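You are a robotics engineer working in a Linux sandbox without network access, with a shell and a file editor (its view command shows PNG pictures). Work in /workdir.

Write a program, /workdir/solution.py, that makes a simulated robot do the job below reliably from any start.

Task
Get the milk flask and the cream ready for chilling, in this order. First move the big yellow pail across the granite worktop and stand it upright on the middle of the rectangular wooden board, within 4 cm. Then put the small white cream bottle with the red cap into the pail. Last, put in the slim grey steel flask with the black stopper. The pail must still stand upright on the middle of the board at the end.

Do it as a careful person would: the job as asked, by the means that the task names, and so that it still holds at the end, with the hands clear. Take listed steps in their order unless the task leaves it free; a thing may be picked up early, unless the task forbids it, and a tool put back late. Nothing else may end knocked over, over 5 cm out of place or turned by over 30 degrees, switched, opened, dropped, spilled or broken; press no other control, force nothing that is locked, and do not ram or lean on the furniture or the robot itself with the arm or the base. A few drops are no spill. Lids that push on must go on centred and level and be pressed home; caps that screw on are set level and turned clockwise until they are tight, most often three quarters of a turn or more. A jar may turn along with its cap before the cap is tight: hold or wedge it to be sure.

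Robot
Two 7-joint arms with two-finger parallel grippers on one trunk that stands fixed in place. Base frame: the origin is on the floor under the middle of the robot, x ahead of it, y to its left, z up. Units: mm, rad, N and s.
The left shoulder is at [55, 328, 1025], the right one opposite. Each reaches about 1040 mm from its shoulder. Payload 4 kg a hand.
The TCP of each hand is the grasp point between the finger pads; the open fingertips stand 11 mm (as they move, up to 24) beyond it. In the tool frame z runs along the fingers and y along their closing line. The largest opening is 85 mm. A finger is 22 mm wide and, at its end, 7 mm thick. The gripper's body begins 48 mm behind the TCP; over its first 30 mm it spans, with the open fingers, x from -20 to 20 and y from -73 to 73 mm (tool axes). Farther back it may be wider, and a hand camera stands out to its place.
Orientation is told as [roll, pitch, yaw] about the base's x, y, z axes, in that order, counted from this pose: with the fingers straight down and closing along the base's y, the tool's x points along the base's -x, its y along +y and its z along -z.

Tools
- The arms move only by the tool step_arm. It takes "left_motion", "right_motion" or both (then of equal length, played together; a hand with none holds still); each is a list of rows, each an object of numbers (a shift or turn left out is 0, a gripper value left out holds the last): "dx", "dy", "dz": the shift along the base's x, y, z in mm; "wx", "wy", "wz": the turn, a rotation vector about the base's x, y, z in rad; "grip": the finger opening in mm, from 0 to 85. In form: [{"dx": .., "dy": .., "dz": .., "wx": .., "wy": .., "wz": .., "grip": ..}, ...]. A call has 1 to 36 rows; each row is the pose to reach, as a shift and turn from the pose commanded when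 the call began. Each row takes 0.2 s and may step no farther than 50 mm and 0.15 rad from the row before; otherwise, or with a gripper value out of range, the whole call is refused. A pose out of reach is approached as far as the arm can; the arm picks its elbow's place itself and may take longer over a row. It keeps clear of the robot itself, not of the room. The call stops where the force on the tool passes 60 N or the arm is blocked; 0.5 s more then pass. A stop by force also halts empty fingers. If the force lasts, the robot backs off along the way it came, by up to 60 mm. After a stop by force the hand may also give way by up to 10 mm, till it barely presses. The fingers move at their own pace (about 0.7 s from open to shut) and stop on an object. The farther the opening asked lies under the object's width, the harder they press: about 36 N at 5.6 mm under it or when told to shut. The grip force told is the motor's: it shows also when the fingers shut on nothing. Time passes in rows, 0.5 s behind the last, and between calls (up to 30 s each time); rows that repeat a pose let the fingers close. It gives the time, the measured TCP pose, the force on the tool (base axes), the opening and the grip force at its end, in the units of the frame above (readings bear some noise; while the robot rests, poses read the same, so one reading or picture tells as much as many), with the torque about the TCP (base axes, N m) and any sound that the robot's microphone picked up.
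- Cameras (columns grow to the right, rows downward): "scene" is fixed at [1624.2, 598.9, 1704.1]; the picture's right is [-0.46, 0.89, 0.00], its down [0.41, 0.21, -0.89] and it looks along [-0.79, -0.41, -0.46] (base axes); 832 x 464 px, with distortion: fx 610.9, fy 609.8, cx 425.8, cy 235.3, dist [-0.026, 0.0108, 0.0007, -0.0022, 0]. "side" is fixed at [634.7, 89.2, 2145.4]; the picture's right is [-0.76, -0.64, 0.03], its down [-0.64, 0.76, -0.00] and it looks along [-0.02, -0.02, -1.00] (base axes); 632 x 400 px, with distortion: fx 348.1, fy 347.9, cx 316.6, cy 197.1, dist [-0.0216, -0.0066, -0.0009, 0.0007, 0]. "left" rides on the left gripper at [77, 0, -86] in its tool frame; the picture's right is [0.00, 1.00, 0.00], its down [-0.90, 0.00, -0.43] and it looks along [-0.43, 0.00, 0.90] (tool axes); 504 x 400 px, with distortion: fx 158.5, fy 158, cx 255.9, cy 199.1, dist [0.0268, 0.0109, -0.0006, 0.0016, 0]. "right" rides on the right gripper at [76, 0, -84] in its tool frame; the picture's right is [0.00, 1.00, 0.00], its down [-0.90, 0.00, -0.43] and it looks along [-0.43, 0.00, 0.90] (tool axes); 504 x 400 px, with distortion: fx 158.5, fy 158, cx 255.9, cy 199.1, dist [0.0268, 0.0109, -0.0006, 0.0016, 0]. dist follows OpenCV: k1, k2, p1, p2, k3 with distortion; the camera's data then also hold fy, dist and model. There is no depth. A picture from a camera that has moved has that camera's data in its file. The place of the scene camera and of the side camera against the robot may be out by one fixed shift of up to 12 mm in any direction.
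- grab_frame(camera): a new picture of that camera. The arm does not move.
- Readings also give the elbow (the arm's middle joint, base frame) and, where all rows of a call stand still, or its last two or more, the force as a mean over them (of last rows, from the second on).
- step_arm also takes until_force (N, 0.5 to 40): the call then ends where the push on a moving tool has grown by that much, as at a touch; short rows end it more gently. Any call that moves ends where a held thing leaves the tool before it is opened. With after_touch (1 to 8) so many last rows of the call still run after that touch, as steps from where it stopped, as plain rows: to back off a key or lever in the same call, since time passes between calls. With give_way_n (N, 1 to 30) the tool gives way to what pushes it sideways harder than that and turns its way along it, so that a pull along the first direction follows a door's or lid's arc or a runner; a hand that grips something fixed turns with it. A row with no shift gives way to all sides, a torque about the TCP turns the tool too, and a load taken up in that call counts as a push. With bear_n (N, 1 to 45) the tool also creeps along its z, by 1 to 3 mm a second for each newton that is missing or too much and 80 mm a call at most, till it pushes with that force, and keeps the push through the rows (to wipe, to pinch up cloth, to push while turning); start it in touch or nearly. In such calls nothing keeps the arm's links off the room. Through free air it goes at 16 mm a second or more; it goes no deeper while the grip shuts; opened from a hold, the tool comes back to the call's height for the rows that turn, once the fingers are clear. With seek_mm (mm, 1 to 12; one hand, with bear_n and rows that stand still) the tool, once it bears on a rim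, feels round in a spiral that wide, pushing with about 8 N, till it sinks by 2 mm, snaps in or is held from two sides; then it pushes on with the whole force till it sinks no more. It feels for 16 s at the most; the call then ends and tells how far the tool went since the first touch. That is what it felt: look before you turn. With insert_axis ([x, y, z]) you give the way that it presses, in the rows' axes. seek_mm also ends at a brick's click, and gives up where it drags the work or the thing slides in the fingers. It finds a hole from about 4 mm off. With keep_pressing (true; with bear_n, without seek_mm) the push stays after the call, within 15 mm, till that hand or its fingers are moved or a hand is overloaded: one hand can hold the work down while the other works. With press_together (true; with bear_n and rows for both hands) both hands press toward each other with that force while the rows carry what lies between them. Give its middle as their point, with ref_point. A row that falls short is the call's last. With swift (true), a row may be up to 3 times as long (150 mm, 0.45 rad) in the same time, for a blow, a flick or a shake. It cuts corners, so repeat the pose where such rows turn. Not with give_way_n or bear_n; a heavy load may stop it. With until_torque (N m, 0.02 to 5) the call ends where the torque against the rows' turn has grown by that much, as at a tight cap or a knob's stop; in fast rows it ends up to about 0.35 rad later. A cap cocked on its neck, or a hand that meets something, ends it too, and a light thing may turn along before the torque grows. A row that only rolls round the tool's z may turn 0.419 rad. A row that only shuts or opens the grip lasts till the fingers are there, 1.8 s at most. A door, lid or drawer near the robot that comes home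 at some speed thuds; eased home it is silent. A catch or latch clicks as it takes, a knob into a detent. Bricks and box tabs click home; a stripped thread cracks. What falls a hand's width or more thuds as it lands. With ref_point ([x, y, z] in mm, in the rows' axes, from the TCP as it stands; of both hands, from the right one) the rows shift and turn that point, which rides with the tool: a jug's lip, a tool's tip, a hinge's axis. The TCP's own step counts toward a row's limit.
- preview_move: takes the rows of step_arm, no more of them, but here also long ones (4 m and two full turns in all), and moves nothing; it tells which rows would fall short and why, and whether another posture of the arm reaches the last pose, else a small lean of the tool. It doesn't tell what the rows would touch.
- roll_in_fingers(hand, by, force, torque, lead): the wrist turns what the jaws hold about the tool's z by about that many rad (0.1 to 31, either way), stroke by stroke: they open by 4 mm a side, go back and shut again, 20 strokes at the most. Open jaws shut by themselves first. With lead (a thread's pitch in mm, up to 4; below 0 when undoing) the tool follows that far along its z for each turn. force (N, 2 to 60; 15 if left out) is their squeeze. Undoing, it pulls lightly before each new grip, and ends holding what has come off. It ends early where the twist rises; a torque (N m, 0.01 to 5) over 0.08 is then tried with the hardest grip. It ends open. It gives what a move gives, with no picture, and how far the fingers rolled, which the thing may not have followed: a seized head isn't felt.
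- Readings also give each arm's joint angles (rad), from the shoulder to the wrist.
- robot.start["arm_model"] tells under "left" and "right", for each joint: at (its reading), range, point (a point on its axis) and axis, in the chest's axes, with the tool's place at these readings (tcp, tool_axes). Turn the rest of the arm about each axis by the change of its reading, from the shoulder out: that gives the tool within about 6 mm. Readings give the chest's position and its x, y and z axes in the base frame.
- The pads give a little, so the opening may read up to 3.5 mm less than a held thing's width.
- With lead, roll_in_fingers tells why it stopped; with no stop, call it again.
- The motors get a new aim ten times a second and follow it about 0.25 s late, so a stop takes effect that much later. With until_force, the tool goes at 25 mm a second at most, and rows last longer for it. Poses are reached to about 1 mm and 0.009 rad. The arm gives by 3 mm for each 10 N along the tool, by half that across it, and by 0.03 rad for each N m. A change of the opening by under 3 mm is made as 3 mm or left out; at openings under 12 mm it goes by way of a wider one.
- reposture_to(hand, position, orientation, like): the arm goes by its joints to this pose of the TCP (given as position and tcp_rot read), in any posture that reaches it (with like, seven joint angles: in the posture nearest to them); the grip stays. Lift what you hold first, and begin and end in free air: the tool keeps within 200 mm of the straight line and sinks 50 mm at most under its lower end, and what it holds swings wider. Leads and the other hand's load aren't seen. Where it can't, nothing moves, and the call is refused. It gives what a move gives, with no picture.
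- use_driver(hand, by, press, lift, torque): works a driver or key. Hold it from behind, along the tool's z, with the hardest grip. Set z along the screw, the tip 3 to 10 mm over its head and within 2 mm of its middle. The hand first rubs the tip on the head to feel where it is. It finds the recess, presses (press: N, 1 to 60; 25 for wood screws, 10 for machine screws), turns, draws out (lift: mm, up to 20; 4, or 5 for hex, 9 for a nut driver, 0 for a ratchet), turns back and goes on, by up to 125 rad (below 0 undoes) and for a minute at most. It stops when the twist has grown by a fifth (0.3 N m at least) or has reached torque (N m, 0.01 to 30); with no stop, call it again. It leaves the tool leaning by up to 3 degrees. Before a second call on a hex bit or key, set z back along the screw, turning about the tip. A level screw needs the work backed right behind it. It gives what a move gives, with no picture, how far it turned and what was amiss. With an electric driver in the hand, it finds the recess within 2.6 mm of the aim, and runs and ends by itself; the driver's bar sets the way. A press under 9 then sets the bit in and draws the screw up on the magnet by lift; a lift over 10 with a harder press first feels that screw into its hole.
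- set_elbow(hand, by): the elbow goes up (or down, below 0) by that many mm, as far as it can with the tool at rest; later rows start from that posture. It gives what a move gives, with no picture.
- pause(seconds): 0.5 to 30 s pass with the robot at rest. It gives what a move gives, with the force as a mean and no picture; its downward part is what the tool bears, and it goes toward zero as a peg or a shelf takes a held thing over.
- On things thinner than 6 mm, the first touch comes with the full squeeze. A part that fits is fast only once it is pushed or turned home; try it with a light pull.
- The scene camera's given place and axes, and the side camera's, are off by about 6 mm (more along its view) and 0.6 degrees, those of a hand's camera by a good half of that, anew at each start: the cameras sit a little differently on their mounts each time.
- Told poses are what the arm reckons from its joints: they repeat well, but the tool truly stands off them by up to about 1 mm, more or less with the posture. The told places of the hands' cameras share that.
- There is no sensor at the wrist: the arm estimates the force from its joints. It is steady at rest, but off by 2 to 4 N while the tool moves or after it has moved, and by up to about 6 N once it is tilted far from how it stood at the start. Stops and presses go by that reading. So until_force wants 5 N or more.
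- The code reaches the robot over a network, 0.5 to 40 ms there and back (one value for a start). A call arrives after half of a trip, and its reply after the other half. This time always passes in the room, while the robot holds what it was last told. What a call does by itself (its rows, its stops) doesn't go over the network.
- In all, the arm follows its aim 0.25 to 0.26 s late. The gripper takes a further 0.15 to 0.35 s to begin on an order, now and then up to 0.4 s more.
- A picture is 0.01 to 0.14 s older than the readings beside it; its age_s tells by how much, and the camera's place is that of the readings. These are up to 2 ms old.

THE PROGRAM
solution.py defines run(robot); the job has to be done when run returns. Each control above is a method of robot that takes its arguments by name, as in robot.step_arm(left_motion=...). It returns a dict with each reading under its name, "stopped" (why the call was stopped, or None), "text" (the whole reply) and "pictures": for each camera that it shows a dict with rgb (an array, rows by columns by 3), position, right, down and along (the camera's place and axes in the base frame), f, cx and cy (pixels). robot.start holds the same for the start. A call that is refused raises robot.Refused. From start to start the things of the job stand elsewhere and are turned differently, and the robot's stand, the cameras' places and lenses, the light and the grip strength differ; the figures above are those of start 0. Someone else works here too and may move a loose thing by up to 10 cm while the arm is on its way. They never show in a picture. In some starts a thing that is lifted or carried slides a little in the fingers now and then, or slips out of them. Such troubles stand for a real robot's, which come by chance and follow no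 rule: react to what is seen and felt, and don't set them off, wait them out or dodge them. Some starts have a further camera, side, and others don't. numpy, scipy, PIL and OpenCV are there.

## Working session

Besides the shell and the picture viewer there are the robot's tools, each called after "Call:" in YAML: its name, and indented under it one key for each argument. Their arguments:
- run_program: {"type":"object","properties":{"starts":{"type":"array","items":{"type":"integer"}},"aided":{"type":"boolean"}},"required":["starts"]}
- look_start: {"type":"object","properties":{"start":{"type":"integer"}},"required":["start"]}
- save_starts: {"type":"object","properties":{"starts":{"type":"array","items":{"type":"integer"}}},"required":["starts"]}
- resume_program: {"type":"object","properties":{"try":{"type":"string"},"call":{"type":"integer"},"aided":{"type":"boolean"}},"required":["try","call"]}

Start 0 reads:
t: 0.0
left_position: [373.7, 335.4, 1129.3]
left_tcp_rot: [0.0, 0.0, 0.0]
left_contact_force: [0.0, 0.0, 0.0]
left_ft_torque: [0.0, 0.0, 0.0]
left_opening: 85.3
left_grip_force: 0.0
left_joint angles: [-1.902, -0.36, -1.353, 1.567, -0.353, 1.649, -2.606]
left_elbow: [99.9, 181.1, 1416.0]
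right_position: [373.8, -335.9, 1129.4]
right_tcp_rot: [0.0, 0.0, -0.002]
right_contact_force: [0.0, 0.0, 0.0]
right_ft_torque: [0.0, 0.0, 0.0]
right_opening: 85.3
right_grip_force: 0.1
right_joint angles: [1.389, 0.365, 1.937, 1.621, -0.34, 1.649, -2.601]
right_elbow: [101.9, -178.9, 1416.1]
chest position: [-0.1, -0.1, 1024.8]
chest axes: [[1.0, 0.0, 0.0], [0.0, 1.0, 0.0], [0.0, 0.0, 1.0]]
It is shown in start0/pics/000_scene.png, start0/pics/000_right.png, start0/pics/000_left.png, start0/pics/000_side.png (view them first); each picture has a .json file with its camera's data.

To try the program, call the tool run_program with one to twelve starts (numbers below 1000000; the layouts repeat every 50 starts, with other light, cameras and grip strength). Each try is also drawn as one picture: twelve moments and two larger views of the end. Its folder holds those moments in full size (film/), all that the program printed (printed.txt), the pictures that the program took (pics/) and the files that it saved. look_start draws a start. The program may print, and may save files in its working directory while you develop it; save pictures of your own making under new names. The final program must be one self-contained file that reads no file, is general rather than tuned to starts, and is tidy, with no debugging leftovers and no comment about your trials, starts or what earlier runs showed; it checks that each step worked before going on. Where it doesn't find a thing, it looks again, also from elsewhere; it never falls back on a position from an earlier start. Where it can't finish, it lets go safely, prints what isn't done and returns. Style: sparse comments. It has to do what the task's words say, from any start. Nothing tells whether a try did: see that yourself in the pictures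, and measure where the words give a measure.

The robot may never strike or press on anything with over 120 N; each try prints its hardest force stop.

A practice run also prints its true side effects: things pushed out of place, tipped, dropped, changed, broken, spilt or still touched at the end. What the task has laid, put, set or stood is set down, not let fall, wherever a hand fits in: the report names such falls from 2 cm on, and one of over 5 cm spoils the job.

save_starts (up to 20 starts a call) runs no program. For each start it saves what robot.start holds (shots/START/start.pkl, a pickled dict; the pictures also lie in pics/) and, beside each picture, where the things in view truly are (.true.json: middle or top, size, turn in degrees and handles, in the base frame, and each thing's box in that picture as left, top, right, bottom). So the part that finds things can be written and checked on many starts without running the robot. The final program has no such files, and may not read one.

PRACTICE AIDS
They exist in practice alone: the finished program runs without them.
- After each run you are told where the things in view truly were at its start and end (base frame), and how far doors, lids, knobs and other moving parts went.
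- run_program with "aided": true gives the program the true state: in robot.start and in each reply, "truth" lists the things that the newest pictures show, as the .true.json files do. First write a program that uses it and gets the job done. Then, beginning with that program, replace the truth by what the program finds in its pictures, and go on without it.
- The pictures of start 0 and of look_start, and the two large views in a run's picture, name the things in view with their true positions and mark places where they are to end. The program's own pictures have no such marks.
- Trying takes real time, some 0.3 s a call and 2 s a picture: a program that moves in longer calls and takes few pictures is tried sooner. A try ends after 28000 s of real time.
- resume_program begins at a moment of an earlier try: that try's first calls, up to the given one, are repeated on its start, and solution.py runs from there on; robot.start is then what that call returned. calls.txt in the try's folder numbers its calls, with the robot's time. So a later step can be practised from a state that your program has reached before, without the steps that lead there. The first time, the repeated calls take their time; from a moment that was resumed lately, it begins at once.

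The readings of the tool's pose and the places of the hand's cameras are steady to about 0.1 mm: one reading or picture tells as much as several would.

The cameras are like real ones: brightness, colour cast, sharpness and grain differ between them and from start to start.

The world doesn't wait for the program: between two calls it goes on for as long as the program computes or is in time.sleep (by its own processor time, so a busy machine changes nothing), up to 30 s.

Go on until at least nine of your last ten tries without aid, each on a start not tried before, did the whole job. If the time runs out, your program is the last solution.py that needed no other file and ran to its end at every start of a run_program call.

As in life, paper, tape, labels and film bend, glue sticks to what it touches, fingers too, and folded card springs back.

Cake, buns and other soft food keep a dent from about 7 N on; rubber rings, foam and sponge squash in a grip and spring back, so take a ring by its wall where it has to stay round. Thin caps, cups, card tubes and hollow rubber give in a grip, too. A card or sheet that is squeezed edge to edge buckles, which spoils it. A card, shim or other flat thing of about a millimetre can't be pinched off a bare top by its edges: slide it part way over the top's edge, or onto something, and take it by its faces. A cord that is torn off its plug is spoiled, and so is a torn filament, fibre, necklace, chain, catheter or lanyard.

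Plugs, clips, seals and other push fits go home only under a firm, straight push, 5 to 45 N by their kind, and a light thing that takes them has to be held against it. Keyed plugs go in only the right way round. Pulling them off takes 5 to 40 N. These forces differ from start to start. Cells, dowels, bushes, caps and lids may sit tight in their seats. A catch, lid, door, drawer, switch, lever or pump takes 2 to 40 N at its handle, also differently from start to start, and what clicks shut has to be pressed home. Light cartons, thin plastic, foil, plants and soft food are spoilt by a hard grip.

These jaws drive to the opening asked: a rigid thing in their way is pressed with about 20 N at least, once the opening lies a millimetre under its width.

```bash
cd /workdir; ls -laR . | head -50; cat start0/pics/*.json; nproc; free -g; python3 -c "import cv2, numpy, scipy, sys; print(cv2.__version__, numpy.__version__, scipy.__version__, sys.version)"; pip list 2>/dev/null
```

```text
.:
total 16
drwxr-xr-x  4 agent agent 4096 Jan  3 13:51 .
drwxr-xr-x 22 root  root  4096 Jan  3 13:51 ..
drwxr-xr-x  2 agent agent 4096 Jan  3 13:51 pics
drwxr-xr-x  3 agent agent 4096 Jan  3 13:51 start0

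./pics:
total 8
drwxr-xr-x 2 agent agent 4096 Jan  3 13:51 .
drwxr-xr-x 4 agent agent 4096 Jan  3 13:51 ..

./start0:
total 12
drwxr-xr-x 3 agent agent 4096 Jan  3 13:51 .
drwxr-xr-x 4 agent agent 4096 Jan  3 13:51 ..
drwxr-xr-x 2 agent agent 4096 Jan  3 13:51 pics

./start0/pics:
total 1776
drwxr-xr-x 2 agent agent   4096 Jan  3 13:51 .
drwxr-xr-x 3 agent agent   4096 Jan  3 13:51 ..
-rw-r--r-- 1 agent agent    271 Jan  1  1970 000_left.json
-rw-r--r-- 1 agent agent 354773 Jan  1  1970 000_left.png
-rw-r--r-- 1 agent agent    272 Jan  1  1970 000_right.json
-rw-r--r-- 1 agent agent 303827 Jan  1  1970 000_right.png
-rw-r--r-- 1 agent agent    272 Jan  1  1970 000_scene.json
-rw-r--r-- 1 agent agent 669017 Jan  1  1970 000_scene.png
-rw-r--r-- 1 agent agent    279 Jan  1  1970 000_side.json
-rw-r--r-- 1 agent agent 455495 Jan  1  1970 000_side.png
{"position": [298.6, 335.8, 1215.5], "right": [0.0001, 1.0, 0.0008], "down": [0.9023, -0.0005, 0.4311], "along": [0.4311, 0.0007, -0.9023], "f": 158.5, "cx": 255.9, "cy": 199.1, "fy": 158.0, "dist": [0.0268, 0.0109, -0.0006, 0.0016, 0], "model": "radial", "age_s": 0.033}{"position": [298.3, -335.5, 1213.2], "right": [0.0013, 1.0, -0.0003], "down": [0.9023, -0.0011, 0.431], "along": [0.431, -0.0008, -0.9023], "f": 158.5, "cx": 255.9, "cy": 199.1, "fy": 158.0, "dist": [0.0268, 0.0109, -0.0006, 0.0016, 0], "model": "radial", "age_s": 0.029}{"position": [1624.2, 598.9, 1704.1], "right": [-0.464, 0.8858, 0.0], "down": [0.4084, 0.2139, -0.8874], "along": [-0.7861, -0.4118, -0.461], "f": 610.9, "cx": 425.8, "cy": 235.3, "fy": 609.8, "dist": [-0.026, 0.0108, 0.0007, -0.0022, 0], "model": "radial", "age_s": 0.11}{"position": [634.7, 89.2, 2145.4], "right": [-0.7647, -0.6439, 0.0272], "down": [-0.6442, 0.7649, -0.004], "along": [-0.0183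, -0.0206, -0.9996], "f": 348.1, "cx": 316.6, "cy": 197.1, "fy": 347.9, "dist": [-0.0216, -0.0066, -0.0009, 0.0007, 0], "model": "radial", "age_s": 0.077}2
               total        used        free      shared  buff/cache   available
Mem:               3           0           3           0           0           3
Swap:              0           0           0
4.12.0 2.3.5 1.16.1 3.13.15 (main, Aug  5 2026, 12:25:43) [GCC 15.3.0]
```

View /workdir/start0/pics/000_scene.png

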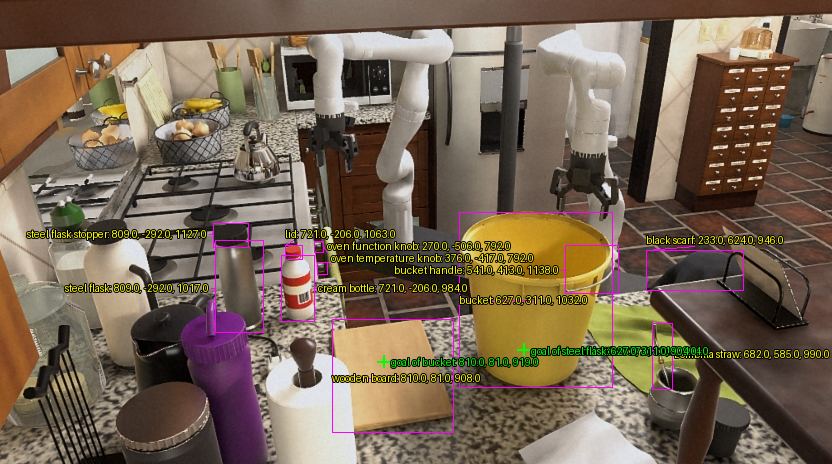

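View /workdir/start0/pics/000_side.png

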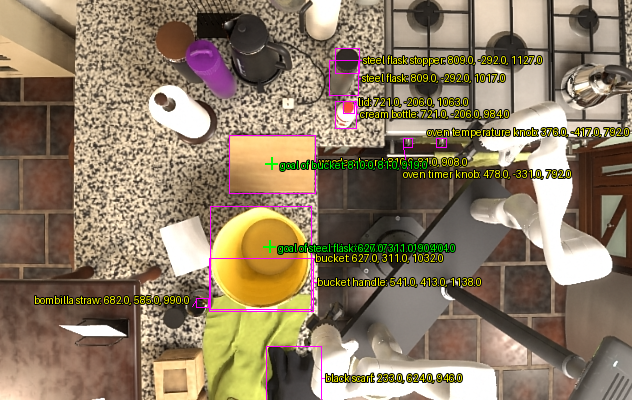

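View /workdir/start0/pics/000_left.png

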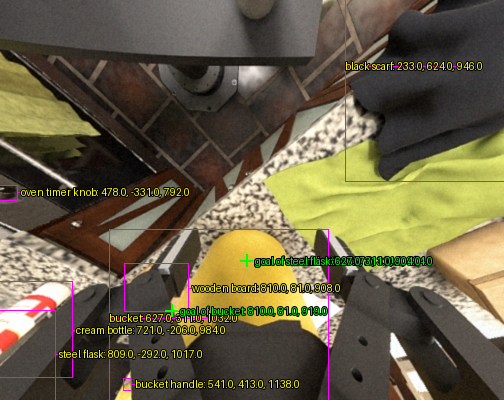

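View /workdir/start0/pics/000_right.png

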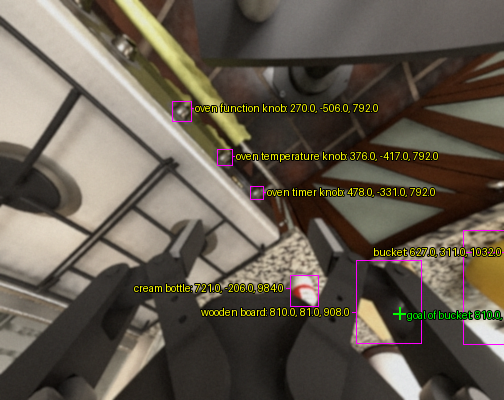

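Call:
save_starts:
  starts: [0,1,2,3,4,5,6,7,8,9,10,11,12,13,14,15,16,17,18,19]

```text
shots/0: start.pkl, pics/000_scene.true.json, pics/000_right.true.json, pics/000_left.true.json, pics/000_side.true.json
shots/1: start.pkl, pics/000_scene.true.json, pics/000_right.true.json, pics/000_left.true.json, pics/000_side.true.json
shots/2: start.pkl, pics/000_scene.true.json, pics/000_right.true.json, pics/000_left.true.json, pics/000_side.true.json
shots/3: start.pkl, pics/000_scene.true.json, pics/000_right.true.json, pics/000_left.true.json, pics/000_side.true.json
shots/4: start.pkl, pics/000_scene.true.json, pics/000_right.true.json, pics/000_left.true.json, pics/000_side.true.json
shots/5: start.pkl, pics/000_scene.true.json, pics/000_right.true.json, pics/000_left.true.json, pics/000_side.true.json
shots/6: start.pkl, pics/000_scene.true.json, pics/000_right.true.json, pics/000_left.true.json, pics/000_side.true.json
shots/7: start.pkl, pics/000_scene.true.json, pics/000_right.true.json, pics/000_left.true.json, pics/000_side.true.json
shots/8: start.pkl, pics/000_scene.true.json, pics/000_right.true.json, pics/000_left.true.json, pics/000_side.true.json
shots/9: start.pkl, pics/000_scene.true.json, pics/000_right.true.json, pics/000_left.true.json, pics/000_side.true.json
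shots/10: start.pkl, pics/000_scene.true.json, pics/000_right.true.json, pics/000_left.true.json, pics/000_side.true.json
shots/11: start.pkl, pics/000_scene.true.json, pics/000_right.true.json, pics/000_left.true.json, pics/000_side.true.json
shots/12: start.pkl, pics/000_scene.true.json, pics/000_right.true.json, pics/000_left.true.json, pics/000_side.true.json
shots/13: start.pkl, pics/000_scene.true.json, pics/000_right.true.json, pics/000_left.true.json, pics/000_side.true.json
shots/14: start.pkl, pics/000_scene.true.json, pics/000_right.true.json, pics/000_left.true.json, pics/000_side.true.json
shots/15: start.pkl, pics/000_scene.true.json, pics/000_right.true.json, pics/000_left.true.json, pics/000_side.true.json
shots/16: start.pkl, pics/000_scene.true.json, pics/000_right.true.json, pics/000_left.true.json, pics/000_side.true.json
shots/17: start.pkl, pics/000_scene.true.json, pics/000_right.true.json, pics/000_left.true.json, pics/000_side.true.json
shots/18: start.pkl, pics/000_scene.true.json, pics/000_right.true.json, pics/000_left.true.json, pics/000_side.true.json
shots/19: start.pkl, pics/000_scene.true.json, pics/000_right.true.json, pics/000_left.true.json, pics/000_side.true.json
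```

```bash
cd /workdir; ls shots shots/0 shots/0/pics; cat shots/0/pics/000_scene.true.json; echo; cat shots/0/pics/000_side.true.json; python3 -c "
import pickle
s=pickle.load(open('shots/0/start.pkl','rb'))
for k,v in s.items():
    if k=='pictures':
        for c,p in v.items(): print(c,{a:(b.shape if hasattr(b,'shape') and a=='rgb' else b) for a,b in p.items()})
    else: print(k,repr(v))
"
```

```text
shots:
0
1
10
11
12
13
14
15
16
17
18
19
2
3
4
5
6
7
8
9

shots/0:
pics
start.pkl

shots/0/pics:
000_left.json
000_left.png
000_left.true.json
000_right.json
000_right.png
000_right.true.json
000_scene.json
000_scene.png
000_scene.true.json
000_side.json
000_side.png
000_side.true.json
{"time_s": 0.0, "things": [{"name": "bucket", "centre": [627.0, 311.0, 1032.0], "size": [280.0, 276.0, 265.0], "yaw": -140.0, "tilt": 0, "foot_top_z": [900.0, 1165.0], "box": [459, 212, 612, 387]}, {"name": "wooden board", "centre": [810.0, 81.0, 908.0], "size": [300.0, 200.0, 16.0], "yaw": 40.0, "tilt": 0, "foot_top_z": [900.0, 916.0], "box": [332, 319, 453, 432]}, {"name": "cream bottle", "centre": [721.0, -206.0, 984.0], "size": [62.0, 62.0, 168.0], "yaw": 29.0, "tilt": 0, "foot_top_z": [900.0, 1068.0], "box": [281, 255, 314, 321]}, {"name": "pail", "top": [627.0, 311.0, 904.0], "size": [152.0, 152.0], "yaw": -140.0}, {"name": "steel flask", "centre": [809.0, -292.0, 1017.0], "size": [74.0, 74.0, 235.0], "yaw": 40.0, "tilt": 0, "foot_top_z": [900.0, 1135.0], "box": [215, 240, 263, 332]}, {"name": "bucket handle", "centre": [541.0, 413.0, 1138.0], "handles": [[533.0, 423.0, 1137.0]], "moves": "turns", "axis": [-0.76, -0.64, 0.0], "pivot": [627.0, 311.0, 1145.0], "now": 93.0, "shut_open": [93.0, -93.0], "box": [565, 245, 618, 293]}, {"name": "oven temperature knob", "centre": [376.0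, -417.0, 792.0], "handles": [[372.0, -413.0, 792.0]], "moves": "turns", "axis": [0.64, -0.76, 0.0], "pivot": [384.0, -427.0, 792.0], "now": 0.0, "shut_open": [0.0, 255.0], "box": [317, 262, 327, 274]}, {"name": "oven timer knob", "centre": [478.0, -331.0, 792.0], "handles": [[475.0, -327.0, 792.0]], "moves": "turns", "axis": [0.64, -0.76, 0.0], "pivot": [487.0, -341.0, 792.0], "now": 0.0, "shut_open": [0.0, 240.0]}, {"name": "black scarf", "centre": [233.0, 624.0, 946.0], "corners": [[401.0, 593.0, 906.0], [237.0, 806.0, 903.0], [102.0, 671.0, 904.0], [246.0, 490.0, 892.0]], "top_z": 1017.0, "own_corners": [[237.0, 806.0, 903.0], [110.0, 648.0, 846.0], [234.0, 502.0, 851.0], [401.0, 593.0, 906.0]], "lies_open": 0.46, "box": [646, 250, 743, 290]}, {"name": "lid", "centre": [721.0, -206.0, 1063.0], "size": [34.0, 34.0, 16.0], "yaw": 29.0, "tilt": 0, "foot_top_z": [1055.0, 1071.0], "box": [285, 245, 302, 259]}, {"name": "oven function knob", "centre": [270.0, -506.0, 792.0], "handles": [[267.0, -502.0, 792.0]], "moves": "turns", "axis": [0.64, -0.76, 0.0], "pivot": [278.0, -516.0, 792.0], "now": 0.0, "shut_open": [0.0, 120.0], "box": [314, 241, 323, 252]}, {"name": "bombilla straw", "centre": [682.0, 585.0, 990.0], "size": [192.0, 24.0, 19.0], "yaw": 62.0, "tilt": 60, "foot_top_z": [902.0, 1078.0], "box": [652, 323, 672, 389]}, {"name": "steel flask stopper", "centre": [809.0, -292.0, 1127.0], "size": [68.0, 68.0, 22.0], "yaw": 40.0, "tilt": 0, "foot_top_z": [1116.0, 1138.0], "box": [213, 223, 248, 247]}]}
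{"time_s": 0.0, "things": [{"name": "bucket", "centre": [627.0, 311.0, 1032.0], "size": [280.0, 276.0, 265.0], "yaw": -140.0, "tilt": 0, "foot_top_z": [900.0, 1165.0], "box": [210, 206, 311, 309]}, {"name": "wooden board", "centre": [810.0, 81.0, 908.0], "size": [300.0, 200.0, 16.0], "yaw": 40.0, "tilt": 0, "foot_top_z": [900.0, 916.0], "box": [229, 135, 315, 193]}, {"name": "cream bottle", "centre": [721.0, -206.0, 984.0], "size": [62.0, 62.0, 168.0], "yaw": 29.0, "tilt": 0, "foot_top_z": [900.0, 1068.0], "box": [335, 101, 356, 128]}, {"name": "pail", "top": [627.0, 311.0, 904.0], "size": [152.0, 152.0], "yaw": -140.0}, {"name": "steel flask", "centre": [809.0, -292.0, 1017.0], "size": [74.0, 74.0, 235.0], "yaw": 40.0, "tilt": 0, "foot_top_z": [900.0, 1135.0], "box": [329, 60, 358, 95]}, {"name": "bucket handle", "centre": [541.0, 413.0, 1138.0], "handles": [[533.0, 423.0, 1137.0]], "moves": "turns", "axis": [-0.76, -0.64, 0.0], "pivot": [627.0, 311.0, 1145.0], "now": 93.0, "shut_open": [93.0, -93.0], "box": [209, 258, 313, 311]}, {"name": "oven temperature knob", "centre": [376.0, -417.0, 792.0], "handles": [[372.0, -413.0, 792.0]], "moves": "turns", "axis": [0.64, -0.76, 0.0], "pivot": [384.0, -427.0, 792.0], "now": 0.0, "shut_open": [0.0, 255.0], "box": [436, 138, 446, 147]}, {"name": "oven timer knob", "centre": [478.0, -331.0, 792.0], "handles": [[475.0, -327.0, 792.0]], "moves": "turns", "axis": [0.64, -0.76, 0.0], "pivot": [487.0, -341.0, 792.0], "now": 0.0, "shut_open": [0.0, 240.0], "box": [403, 138, 412, 147]}, {"name": "black scarf", "centre": [233.0, 624.0, 946.0], "corners": [[401.0, 593.0, 906.0], [237.0, 806.0, 903.0], [102.0, 671.0, 904.0], [246.0, 490.0, 892.0]], "top_z": 1017.0, "own_corners": [[237.0, 806.0, 903.0], [110.0, 648.0, 846.0], [234.0, 502.0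, 851.0], [401.0, 593.0, 906.0]], "lies_open": 0.46, "box": [266, 346, 321, 407]}, {"name": "lid", "centre": [721.0, -206.0, 1063.0], "size": [34.0, 34.0, 16.0], "yaw": 29.0, "tilt": 0, "foot_top_z": [1055.0, 1071.0], "box": [343, 101, 354, 113]}, {"name": "oven function knob", "centre": [270.0, -506.0, 792.0], "handles": [[267.0, -502.0, 792.0]], "moves": "turns", "axis": [0.64, -0.76, 0.0], "pivot": [278.0, -516.0, 792.0], "now": 0.0, "shut_open": [0.0, 120.0]}, {"name": "bombilla straw", "centre": [682.0, 585.0, 990.0], "size": [192.0, 24.0, 19.0], "yaw": 62.0, "tilt": 60, "foot_top_z": [902.0, 1078.0], "box": [196, 298, 208, 307]}, {"name": "steel flask stopper", "centre": [809.0, -292.0, 1127.0], "size": [68.0, 68.0, 22.0], "yaw": 40.0, "tilt": 0, "foot_top_z": [1116.0, 1138.0], "box": [335, 48, 359, 73]}]}stopped None
text 't: 0.0\nleft_position: [373.7, 335.4, 1129.3]\nleft_tcp_rot: [0.0, 0.0, 0.0]\nleft_contact_force: [0.0, 0.0, 0.0]\nleft_ft_torque: [0.0, 0.0, 0.0]\nleft_opening: 85.3\nleft_grip_force: 0.0\nleft_joint angles: [-1.902, -0.36, -1.353, 1.567, -0.353, 1.649, -2.606]\nleft_elbow: [99.9, 181.1, 1416.0]\nright_position: [373.8, -335.9, 1129.4]\nright_tcp_rot: [0.0, 0.0, -0.002]\nright_contact_force: [0.0, 0.0, 0.0]\nright_ft_torque: [0.0, 0.0, 0.0]\nright_opening: 85.3\nright_grip_force: 0.1\nright_joint angles: [1.389, 0.365, 1.937, 1.621, -0.34, 1.649, -2.601]\nright_elbow: [101.9, -178.9, 1416.1]\nchest position: [-0.1, -0.1, 1024.8]\nchest axes: [[1.0, 0.0, 0.0], [0.0, 1.0, 0.0], [0.0, 0.0, 1.0]]'
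t 0.0
left_position [373.7, 335.4, 1129.3]
left_tcp_rot [0.0, 0.0, 0.0]
left_contact_force [0.0, 0.0, 0.0]
left_ft_torque [0.0, 0.0, 0.0]
left_opening 85.3
left_grip_force 0.0
left_joint angles [-1.902, -0.36, -1.353, 1.567, -0.353, 1.649, -2.606]
left_elbow [99.9, 181.1, 1416.0]
right_position [373.8, -335.9, 1129.4]
right_tcp_rot [0.0, 0.0, -0.002]
right_contact_force [0.0, 0.0, 0.0]
right_ft_torque [0.0, 0.0, 0.0]
right_opening 85.3
right_grip_force 0.1
right_joint angles [1.389, 0.365, 1.937, 1.621, -0.34, 1.649, -2.601]
right_elbow [101.9, -178.9, 1416.1]
chest position [-0.1, -0.1, 1024.8]
chest axes [[1.0, 0.0, 0.0], [0.0, 1.0, 0.0], [0.0, 0.0, 1.0]]
scene {'position': array([1624.2,  598.9, 1704.1]), 'right': array([-0.464 ,  0.8858,  0.    ]), 'down': array([ 0.4084,  0.2139, -0.8874]), 'along': array([-0.7861, -0.4118, -0.461 ]), 'f': 610.9, 'cx': 425.8, 'cy': 235.3, 'fy': 609.8, 'dist': array([-0.026 ,  0.0108,  0.0007, -0.0022,  0.    ]), 'model': 'radial', 'age_s': 0.11, 'rgb': (464, 832, 3)}
right {'position': array([ 298.3, -335.5, 1213.2]), 'right': array([ 1.3e-03,  1.0e+00, -3.0e-04]), 'down': array([ 0.9023, -0.0011,  0.431 ]), 'along': array([ 4.310e-01, -8.000e-04, -9.023e-01]), 'f': 158.5, 'cx': 255.9, 'cy': 199.1, 'fy': 158.0, 'dist': array([ 0.0268,  0.0109, -0.0006,  0.0016,  0.    ]), 'model': 'radial', 'age_s': 0.029, 'rgb': (400, 504, 3)}
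left {'position': array([ 298.6,  335.8, 1215.5]), 'right': array([1.e-04, 1.e+00, 8.e-04]), 'down': array([ 9.023e-01, -5.000e-04,  4.311e-01]), 'along': array([ 4.311e-01,  7.000e-04, -9.023e-01]), 'f': 158.5, 'cx': 255.9, 'cy': 199.1, 'fy': 158.0, 'dist': array([ 0.0268,  0.0109, -0.0006,  0.0016,  0.    ]), 'model': 'radial', 'age_s': 0.033, 'rgb': (400, 504, 3)}
side {'position': array([ 634.7,   89.2, 2145.4]), 'right': array([-0.7647, -0.6439,  0.0272]), 'down': array([-0.6442,  0.7649, -0.004 ]), 'along': array([-0.0183, -0.0206, -0.9996]), 'f': 348.1, 'cx': 316.6, 'cy': 197.1, 'fy': 347.9, 'dist': array([-0.0216, -0.0066, -0.0009,  0.0007,  0.    ]), 'model': 'radial', 'age_s': 0.077, 'rgb': (400, 632, 3)}
arm_model {'left': {'at': [-1.90276, -0.36041, -1.35298, 1.56818, -0.35256, 1.64881, -2.6063], 'range': [[-3.05433, 3.05433], [-2.19911, 2.19911], [-3.05433, 3.05433], [0.03491, 2.53073], [-3.05433, 3.05433], [-2.04204, 2.04204], [-3.05433, 3.05433]], 'point': [[60.0, 330.0, -128.4], [54.9, 328.2, 0.0], [73.1, 256.0, 196.9], [100.4, 180.8, 391.5], [282.4, 281.8, 405.7], [373.3, 335.5, 414.1], [373.5, 335.4, 246.6]], 'axis': [[0.0, 0.0, -1.0], [-0.9454, -0.3259, 0.0], [0.1149, -0.3334, 0.9358], [-0.5021, 0.7933, 0.3443], [0.8575, 0.5085, 0.0787], [-0.5101, 0.8601, 0.0], [0.0006, 0.0004, -1.0]], 'slides': [False, False, False, False, False, False, False], 'tcp': [373.6, 335.5, 104.6], 'tool_axes': [[-1.0, 0.0, -0.0006], [0.0, 1.0, 0.0004], [0.0006, 0.0004, -1.0]]}, 'right': {'at': [1.38998, 0.36477, 1.93766, 1.62193, -0.34069, 1.65003, -2.60002], 'range': [[-3.05433, 3.05433], [-2.19911, 2.19911], [-3.05433, 3.05433], [0.03491, 2.53073], [-3.05433, 3.05433], [-2.04204, 2.04204], [-3.05433, 3.05433]], 'point': [[60.0, -330.0, -128.4], [65.3, -331.0, 0.0], [85.1,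 -258.3, 196.5], [101.8, -179.4, 390.9], [283.0, -281.6, 405.5], [373.5, -336.0, 414.0], [373.7, -335.9, 246.6]], 'axis': [[0.0, 0.0, 1.0], [-0.9837, 0.1798, 0.0], [-0.0642, -0.351, -0.9342], [0.5097, 0.7933, -0.3331], [-0.8536, 0.5148, -0.0801], [0.5165, 0.8563, 0.0], [-0.0008, 0.0005, 1.0]], 'slides': [False, False, False, False, False, False, False], 'tcp': [373.8, -336.0, 104.5], 'tool_axes': [[-1.0, 0.0011, -0.0008], [0.0011, 1.0, -0.0005], [0.0008, -0.0005, -1.0]]}}
```

```bash
cd /workdir; cat > summ.py <<'E'
import json,pickle,glob,os,sys
import numpy as np
np.set_printoptions(suppress=True,precision=2,linewidth=200)
for s in sorted(int(x) for x in os.listdir('shots')):
    st=pickle.load(open(f'shots/{s}/start.pkl','rb'))
    T={}
    for f in glob.glob(f'shots/{s}/pics/*.true.json'):
        for t in json.load(open(f))['things']: T[t['name']]=t
    print(s,list(st['pictures']),st['left_position'],st['right_position'],st['chest position'], 'scene',st['pictures']['scene']['position'],st['pictures']['scene']['along'],st['pictures']['scene']['f'])
    for n in ['bucket','wooden board','cream bottle','steel flask']:
        t=T.get(n)
        print('    ',n,t and (t['centre'],t['size'],t['yaw'],t['foot_top_z']))
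    t=T.get('bucket handle'); print('     handle',t and (t['handles'],t['now'],t['axis']), [n for n in T if n not in ['bucket','wooden board','cream bottle','steel flask','bucket handle','pail','lid','steel flask stopper'] and 'knob' not in n])
E
python3 summ.py
```

```text
0 ['scene', 'right', 'left', 'side'] [373.7, 335.4, 1129.3] [373.8, -335.9, 1129.4] [-0.1, -0.1, 1024.8] scene [1624.2  598.9 1704.1] [-0.79 -0.41 -0.46] 610.9
     bucket ([627.0, 311.0, 1032.0], [280.0, 276.0, 265.0], -140.0, [900.0, 1165.0])
     wooden board ([810.0, 81.0, 908.0], [300.0, 200.0, 16.0], 40.0, [900.0, 916.0])
     cream bottle ([721.0, -206.0, 984.0], [62.0, 62.0, 168.0], 29.0, [900.0, 1068.0])
     steel flask ([809.0, -292.0, 1017.0], [74.0, 74.0, 235.0], 40.0, [900.0, 1135.0])
     handle ([[533.0, 423.0, 1137.0]], 93.0, [-0.76, -0.64, 0.0]) ['black scarf', 'bombilla straw']
1 ['scene', 'right', 'left', 'side'] [373.7, 335.1, 1129.4] [373.7, -335.4, 1129.2] [-0.0, -0.1, 1024.9] scene [  87.3 -864.5 1423.2] [ 0.57  0.77 -0.29] 610.9
     bucket ([573.0, 358.0, 1032.0], [280.0, 276.0, 265.0], -136.0, [900.0, 1165.0])
     wooden board ([782.0, 170.0, 908.0], [300.0, 200.0, 16.0], -136.0, [900.0, 916.0])
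     cream bottle ([725.0, -222.0, 984.0], [62.0, 62.0, 168.0], -167.0, [900.0, 1068.0])
     steel flask ([847.0, -430.0, 1017.0], [74.0, 74.0, 235.0], -60.0, [900.0, 1135.0])
     handle ([[472.0, 463.0, 1137.0]], 93.0, [-0.72, -0.69, 0.0]) ['black scarf', 'bombilla straw', 'steel mate cup']
2 ['scene', 'right', 'left', 'side'] [373.8, 335.1, 1129.8] [373.8, -335.2, 1129.2] [0.1, -0.0, 1024.8] scene [1210.3  854.5 1372.3] [-0.55 -0.8  -0.25] 406.4
     bucket ([612.0, 382.0, 1032.0], [280.0, 276.0, 265.0], 144.0, [900.0, 1165.0])
     wooden board ([851.0, 230.0, 908.0], [300.0, 200.0, 16.0], -129.0, [900.0, 916.0])
     cream bottle ([830.0, -72.0, 984.0], [62.0, 62.0, 168.0], 107.0, [900.0, 1068.0])
     steel flask ([936.0, -309.0, 1017.0], [74.0, 74.0, 235.0], 164.0, [900.0, 1135.0])
     handle ([[697.0, 500.0, 1137.0]], 93.0, [-0.81, 0.58, 0.0]) ['black scarf']
3 ['scene', 'right', 'left', 'side'] [373.7, 335.5, 1129.9] [373.8, -335.5, 1129.1] [-0.2, -0.0, 1024.9] scene [1314.4  783.6 1536.8] [-0.65 -0.62 -0.45] 421.6
     bucket ([629.0, 394.0, 1032.0], [280.0, 276.0, 265.0], 130.0, [900.0, 1165.0])
     wooden board ([911.0, 247.0, 908.0], [300.0, 200.0, 16.0], 45.0, [900.0, 916.0])
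     cream bottle ([801.0, -143.0, 984.0], [62.0, 62.0, 168.0], -23.0, [900.0, 1068.0])
     steel flask ([962.0, -271.0, 1017.0], [74.0, 74.0, 235.0], 165.0, [900.0, 1135.0])
     handle ([[741.0, 488.0, 1137.0]], 93.0, [-0.64, 0.77, 0.0]) ['black scarf']
4 ['scene', 'right', 'left', 'side'] [374.4, 335.3, 1129.5] [373.5, -335.7, 1129.0] [-0.1, -0.2, 1024.6] scene [1297.2  705.1 1420.6] [-0.71 -0.63 -0.3 ] 422.6
     bucket ([673.0, 362.0, 1032.0], [280.0, 276.0, 265.0], -133.0, [900.0, 1165.0])
     wooden board ([894.0, 153.0, 908.0], [300.0, 200.0, 16.0], -43.0, [900.0, 916.0])
     cream bottle ([840.0, -63.0, 984.0], [62.0, 62.0, 168.0], 145.0, [900.0, 1068.0])
     steel flask ([903.0, -262.0, 1017.0], [74.0, 74.0, 235.0], 134.0, [900.0, 1135.0])
     handle ([[567.0, 462.0, 1137.0]], 93.0, [-0.68, -0.73, 0.0]) ['black scarf']
5 ['scene', 'right', 'left', 'side'] [373.8, 335.3, 1129.5] [373.8, -334.7, 1129.5] [0.0, -0.0, 1025.1] scene [ 540.6 1024.  1420.8] [ 0.04 -0.94 -0.34] 369.5
     bucket ([617.0, 419.0, 1032.0], [280.0, 276.0, 265.0], 50.0, [900.0, 1165.0])
     wooden board ([854.0, 218.0, 908.0], [300.0, 200.0, 16.0], 137.0, [900.0, 916.0])
     cream bottle ([799.0, -186.0, 984.0], [62.0, 62.0, 168.0], -32.0, [900.0, 1068.0])
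     steel flask ([882.0, -286.0, 1017.0], [74.0, 74.0, 235.0], -90.0, [900.0, 1135.0])
     handle ([[729.0, 325.0, 1137.0]], 93.0, [0.64, 0.76, 0.0]) ['black scarf']
6 ['scene', 'right', 'left', 'side'] [373.9, 335.2, 1129.6] [373.7, -335.7, 1129.3] [-0.0, -0.1, 1025.0] scene [1547.9  974.8 1525.3] [-0.68 -0.66 -0.32] 587.6
     bucket ([635.0, 366.0, 1032.0], [280.0, 276.0, 265.0], -122.0, [900.0, 1165.0])
     wooden board ([884.0, 249.0, 908.0], [300.0, 200.0, 16.0], -129.0, [900.0, 916.0])
     cream bottle ([802.0, -79.0, 984.0], [62.0, 62.0, 168.0], -60.0, [900.0, 1068.0])
     steel flask ([969.0, -174.0, 1017.0], [74.0, 74.0, 235.0], 141.0, [900.0, 1135.0])
     handle ([[510.0, 443.0, 1137.0]], 93.0, [-0.52, -0.85, 0.0]) ['black scarf']
7 ['scene', 'right', 'left', 'side'] [374.3, 335.3, 1129.6] [373.3, -335.1, 1128.9] [0.1, 0.1, 1025.0] scene [1056.1  799.8 1478.1] [-0.57 -0.71 -0.41] 385.3
     bucket ([595.0, 360.0, 1032.0], [280.0, 276.0, 265.0], -134.0, [900.0, 1165.0])
     wooden board ([811.0, 180.0, 908.0], [300.0, 200.0, 16.0], -134.0, [900.0, 916.0])
     cream bottle ([750.0, -125.0, 984.0], [62.0, 62.0, 168.0], -126.0, [900.0, 1068.0])
     steel flask ([674.0, -194.0, 1017.0], [74.0, 74.0, 235.0], 111.0, [900.0, 1135.0])
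     handle ([[490.0, 461.0, 1137.0]], 93.0, [-0.69, -0.72, 0.0]) ['black scarf', 'bombilla straw']
8 ['scene', 'right', 'left', 'side'] [373.7, 335.6, 1129.5] [373.7, -335.4, 1129.7] [-0.0, -0.0, 1024.8] scene [1755.6  599.2 1550.6] [-0.85 -0.42 -0.32] 610.9
     bucket ([657.0, 330.0, 1032.0], [280.0, 276.0, 265.0], -139.0, [900.0, 1165.0])
     wooden board ([819.0, 111.0, 908.0], [300.0, 200.0, 16.0], -136.0, [900.0, 916.0])
     cream bottle ([799.0, -247.0, 984.0], [62.0, 62.0, 168.0], 23.0, [900.0, 1068.0])
     steel flask ([830.0, -368.0, 1017.0], [74.0, 74.0, 235.0], -157.0, [900.0, 1135.0])
     handle ([[562.0, 440.0, 1137.0]], 93.0, [-0.76, -0.65, 0.0]) ['black scarf']
9 ['scene', 'right', 'left', 'side'] [373.4, 335.3, 1129.0] [373.8, -335.8, 1129.4] [-0.0, 0.0, 1024.9] scene [1297.5  588.8 1441.1] [-0.74 -0.57 -0.36] 383.0
     bucket ([648.0, 252.0, 1032.0], [280.0, 276.0, 265.0], -50.0, [900.0, 1165.0])
     wooden board ([885.0, 79.0, 908.0], [300.0, 200.0, 16.0], -141.0, [900.0, 916.0])
     cream bottle ([676.0, -269.0, 984.0], [62.0, 62.0, 168.0], 12.0, [900.0, 1068.0])
     steel flask ([810.0, -273.0, 1017.0], [74.0, 74.0, 235.0], -124.0, [900.0, 1135.0])
     handle ([[537.0, 158.0, 1137.0]], 93.0, [0.64, -0.77, 0.0]) ['black scarf', 'linen cloth']
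10 ['scene', 'right', 'left', 'side'] [373.3, 335.5, 1129.3] [374.4, -335.1, 1129.2] [0.0, 0.0, 1024.9] scene [ 460.5 -925.  1410.3] [ 0.27  0.94 -0.21] 610.9
     bucket ([628.0, 436.0, 1032.0], [280.0, 276.0, 265.0], -130.0, [900.0, 1165.0])
     wooden board ([854.0, 270.0, 908.0], [300.0, 200.0, 16.0], -130.0, [900.0, 916.0])
     cream bottle ([711.0, -116.0, 984.0], [62.0, 62.0, 168.0], -94.0, [900.0, 1068.0])
     steel flask ([910.0, -173.0, 1017.0], [74.0, 74.0, 235.0], 145.0, [900.0, 1135.0])
     handle ([[517.0, 531.0, 1137.0]], 93.0, [-0.65, -0.76, 0.0]) ['black scarf']
11 ['scene', 'right', 'left', 'side'] [373.7, 336.0, 1129.5] [374.0, -335.6, 1129.1] [-0.1, 0.2, 1024.5] scene [1439.4  389.5 1422.3] [-0.89 -0.32 -0.33] 401.3
     bucket ([636.0, 302.0, 1032.0], [280.0, 276.0, 265.0], -41.0, [900.0, 1165.0])
     wooden board ([872.0, 135.0, 908.0], [300.0, 200.0, 16.0], -134.0, [900.0, 916.0])
     cream bottle ([787.0, -108.0, 984.0], [62.0, 62.0, 168.0], 149.0, [900.0, 1068.0])
     steel flask ([775.0, -288.0, 1017.0], [74.0, 74.0, 235.0], 78.0, [900.0, 1135.0])
     handle ([[540.0, 192.0, 1137.0]], 93.0, [0.75, -0.66, 0.0]) ['black scarf', 'linen cloth', 'bombilla straw', 'spectacles']
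12 ['scene', 'right', 'left', 'side'] [373.9, 335.0, 1129.5] [373.5, -335.4, 1129.2] [0.1, -0.1, 1024.7] scene [ 419.7  908.3 1582.7] [ 0.26 -0.8  -0.54] 421.7
     bucket ([607.0, 377.0, 1032.0], [280.0, 276.0, 265.0], -130.0, [900.0, 1165.0])
     wooden board ([834.0, 212.0, 908.0], [300.0, 200.0, 16.0], -130.0, [900.0, 916.0])
     cream bottle ([706.0, -206.0, 984.0], [62.0, 62.0, 168.0], 44.0, [900.0, 1068.0])
     steel flask ([855.0, -205.0, 1017.0], [74.0, 74.0, 235.0], 92.0, [900.0, 1135.0])
     handle ([[495.0, 471.0, 1137.0]], 93.0, [-0.64, -0.77, 0.0]) ['black scarf', 'bombilla straw']
13 ['scene', 'right', 'left', 'side'] [373.9, 335.3, 1129.4] [373.8, -335.1, 1128.8] [0.1, 0.1, 1024.8] scene [1247.6  526.9 1532.8] [-0.68 -0.56 -0.47] 396.8
     bucket ([653.0, 214.0, 1032.0], [280.0, 276.0, 265.0], 134.0, [900.0, 1165.0])
     wooden board ([867.0, 21.0, 908.0], [300.0, 200.0, 16.0], -141.0, [900.0, 916.0])
     cream bottle ([980.0, -110.0, 984.0], [62.0, 62.0, 168.0], 6.0, [900.0, 1068.0])
     steel flask ([798.0, -355.0, 1017.0], [74.0, 74.0, 235.0], 166.0, [900.0, 1135.0])
     handle ([[758.0, 315.0, 1137.0]], 93.0, [-0.69, 0.72, 0.0]) ['black scarf', 'linen cloth', 'spectacles', 'bombilla straw']
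14 ['scene', 'right', 'left', 'side'] [373.3, 335.0, 1129.0] [373.5, -335.7, 1129.2] [0.2, -0.1, 1024.8] scene [1385.8  904.  1664.4] [-0.61 -0.66 -0.44] 610.9
     bucket ([641.0, 305.0, 1032.0], [280.0, 276.0, 265.0], -138.0, [900.0, 1165.0])
     wooden board ([810.0, 84.0, 908.0], [300.0, 200.0, 16.0], -133.0, [900.0, 916.0])
     cream bottle ([825.0, -160.0, 984.0], [62.0, 62.0, 168.0], -34.0, [900.0, 1068.0])
     steel flask ([760.0, -299.0, 1017.0], [74.0, 74.0, 235.0], 176.0, [900.0, 1135.0])
     handle ([[543.0, 413.0, 1137.0]], 93.0, [-0.74, -0.67, 0.0]) ['black scarf', 'bombilla straw', 'linen cloth']
15 ['scene', 'right', 'left', 'side'] [373.8, 335.8, 1128.3] [499.2, -335.6, 1129.6] [-0.0, -0.0, 1024.9] scene [ 296.7 -763.7 1379.8] [ 0.43  0.85 -0.3 ] 610.9
     bucket ([665.0, 296.0, 1032.0], [280.0, 276.0, 265.0], -138.0, [900.0, 1165.0])
     wooden board ([866.0, 100.0, 908.0], [300.0, 200.0, 16.0], -138.0, [900.0, 916.0])
     cream bottle ([734.0, -205.0, 984.0], [62.0, 62.0, 168.0], 96.0, [900.0, 1068.0])
     steel flask ([782.0, -297.0, 1017.0], [74.0, 74.0, 235.0], -139.0, [900.0, 1135.0])
     handle ([[569.0, 405.0, 1137.0]], 93.0, [-0.75, -0.66, 0.0]) ['black scarf', 'linen cloth', 'spectacles']
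16 ['scene', 'right', 'left', 'side'] [373.9, 335.8, 1129.6] [373.8, -335.2, 1129.5] [0.0, -0.0, 1024.6] scene [2018.9 1048.9 1661.4] [-0.74 -0.59 -0.31] 610.9
     bucket ([674.0, 367.0, 1032.0], [280.0, 276.0, 265.0], -139.0, [900.0, 1165.0])
     wooden board ([894.0, 144.0, 908.0], [300.0, 200.0, 16.0], 138.0, [900.0, 916.0])
     cream bottle ([688.0, -170.0, 984.0], [62.0, 62.0, 168.0], 70.0, [900.0, 1068.0])
     steel flask ([905.0, -430.0, 1017.0], [74.0, 74.0, 235.0], -83.0, [900.0, 1135.0])
     handle ([[579.0, 477.0, 1137.0]], 93.0, [-0.76, -0.66, 0.0]) ['black scarf']
17 ['scene', 'right', 'left', 'side'] [373.7, 335.0, 1128.9] [374.0, -335.9, 1129.1] [-0.1, 0.0, 1024.7] scene [1660.1  542.7 1682.3] [-0.78 -0.44 -0.44] 610.9
     bucket ([590.0, 217.0, 1032.0], [280.0, 276.0, 265.0], 37.0, [900.0, 1165.0])
     wooden board ([838.0, 13.0, 908.0], [300.0, 200.0, 16.0], 38.0, [900.0, 916.0])
     cream bottle ([687.0, -265.0, 984.0], [62.0, 62.0, 168.0], 45.0, [900.0, 1068.0])
     steel flask ([788.0, -476.0, 1017.0], [74.0, 74.0, 235.0], 167.0, [900.0, 1135.0])
     handle ([[678.0, 101.0, 1137.0]], 93.0, [0.8, 0.6, 0.0]) ['black scarf', 'linen cloth', 'bombilla straw', 'spectacles', 'steel mate cup']
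18 ['scene', 'right', 'left', 'side'] [372.9, 335.3, 1128.7] [498.9, -335.5, 1129.6] [-0.1, 0.0, 1024.8] scene [1354.6  534.2 1374.8] [-0.81 -0.53 -0.26] 405.3
     bucket ([638.0, 264.0, 1032.0], [280.0, 276.0, 265.0], -138.0, [900.0, 1165.0])
     wooden board ([839.0, 69.0, 908.0], [300.0, 200.0, 16.0], -138.0, [900.0, 916.0])
     cream bottle ([791.0, -389.0, 984.0], [62.0, 62.0, 168.0], -151.0, [900.0, 1068.0])
     steel flask ([702.0, -330.0, 1017.0], [74.0, 74.0, 235.0], -82.0, [900.0, 1135.0])
     handle ([[540.0, 373.0, 1137.0]], 93.0, [-0.75, -0.67, 0.0]) ['black scarf', 'linen cloth', 'bombilla straw', 'spectacles', 'steel mate cup']
19 ['scene', 'right', 'left', 'side'] [374.0, 336.1, 1129.6] [373.5, -335.4, 1129.1] [0.1, 0.0, 1024.8] scene [1373.2  642.9 1448.5] [-0.72 -0.61 -0.34] 430.4
     bucket ([630.0, 306.0, 1032.0], [280.0, 276.0, 265.0], 45.0, [900.0, 1165.0])
     wooden board ([853.0, 158.0, 908.0], [300.0, 200.0, 16.0], -131.0, [900.0, 916.0])
     cream bottle ([714.0, -169.0, 984.0], [62.0, 62.0, 168.0], -99.0, [900.0, 1068.0])
     steel flask ([973.0, -405.0, 1017.0], [74.0, 74.0, 235.0], -167.0, [900.0, 1135.0])
     handle ([[733.0, 203.0, 1137.0]], 93.0, [0.71, 0.71, 0.0]) ['black scarf', 'bombilla straw', 'linen cloth', 'steel mate cup', 'spectacles']
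```

```bash
cd /workdir; mkdir -p v; cat > mont.py <<'E'
import sys,cv2,numpy as np
def mont(files,cols,out,scale=1.0,labels=None):
    ims=[cv2.imread(f) if isinstance(f,str) else f for f in files]
    ims=[cv2.resize(i,None,fx=scale,fy=scale,interpolation=cv2.INTER_AREA if scale<1 else cv2.INTER_CUBIC) for i in ims]
    h=max(i.shape[0] for i in ims);w=max(i.shape[1] for i in ims)
    rows=(len(ims)+cols-1)//cols
    M=np.zeros((rows*h,cols*w,3),np.uint8)
    for k,i in enumerate(ims):
        i=i.copy()
        if labels: cv2.putText(i,str(labels[k]),(5,20),0,0.6,(0,255,0),2)
        M[k//cols*h:k//cols*h+i.shape[0],k%cols*w:k%cols*w+i.shape[1]]=i
    cv2.imwrite(out,M)
E
python3 -c "
from mont import *
mont([f'shots/{s}/pics/000_scene.png' for s in range(6)],2,'v/a.png',1,list(range(6)))
mont([f'shots/{s}/pics/000_scene.png' for s in range(6,18)],3,'v/b.png',0.75,list(range(6,18)))
"
```

```text
(no output)
```

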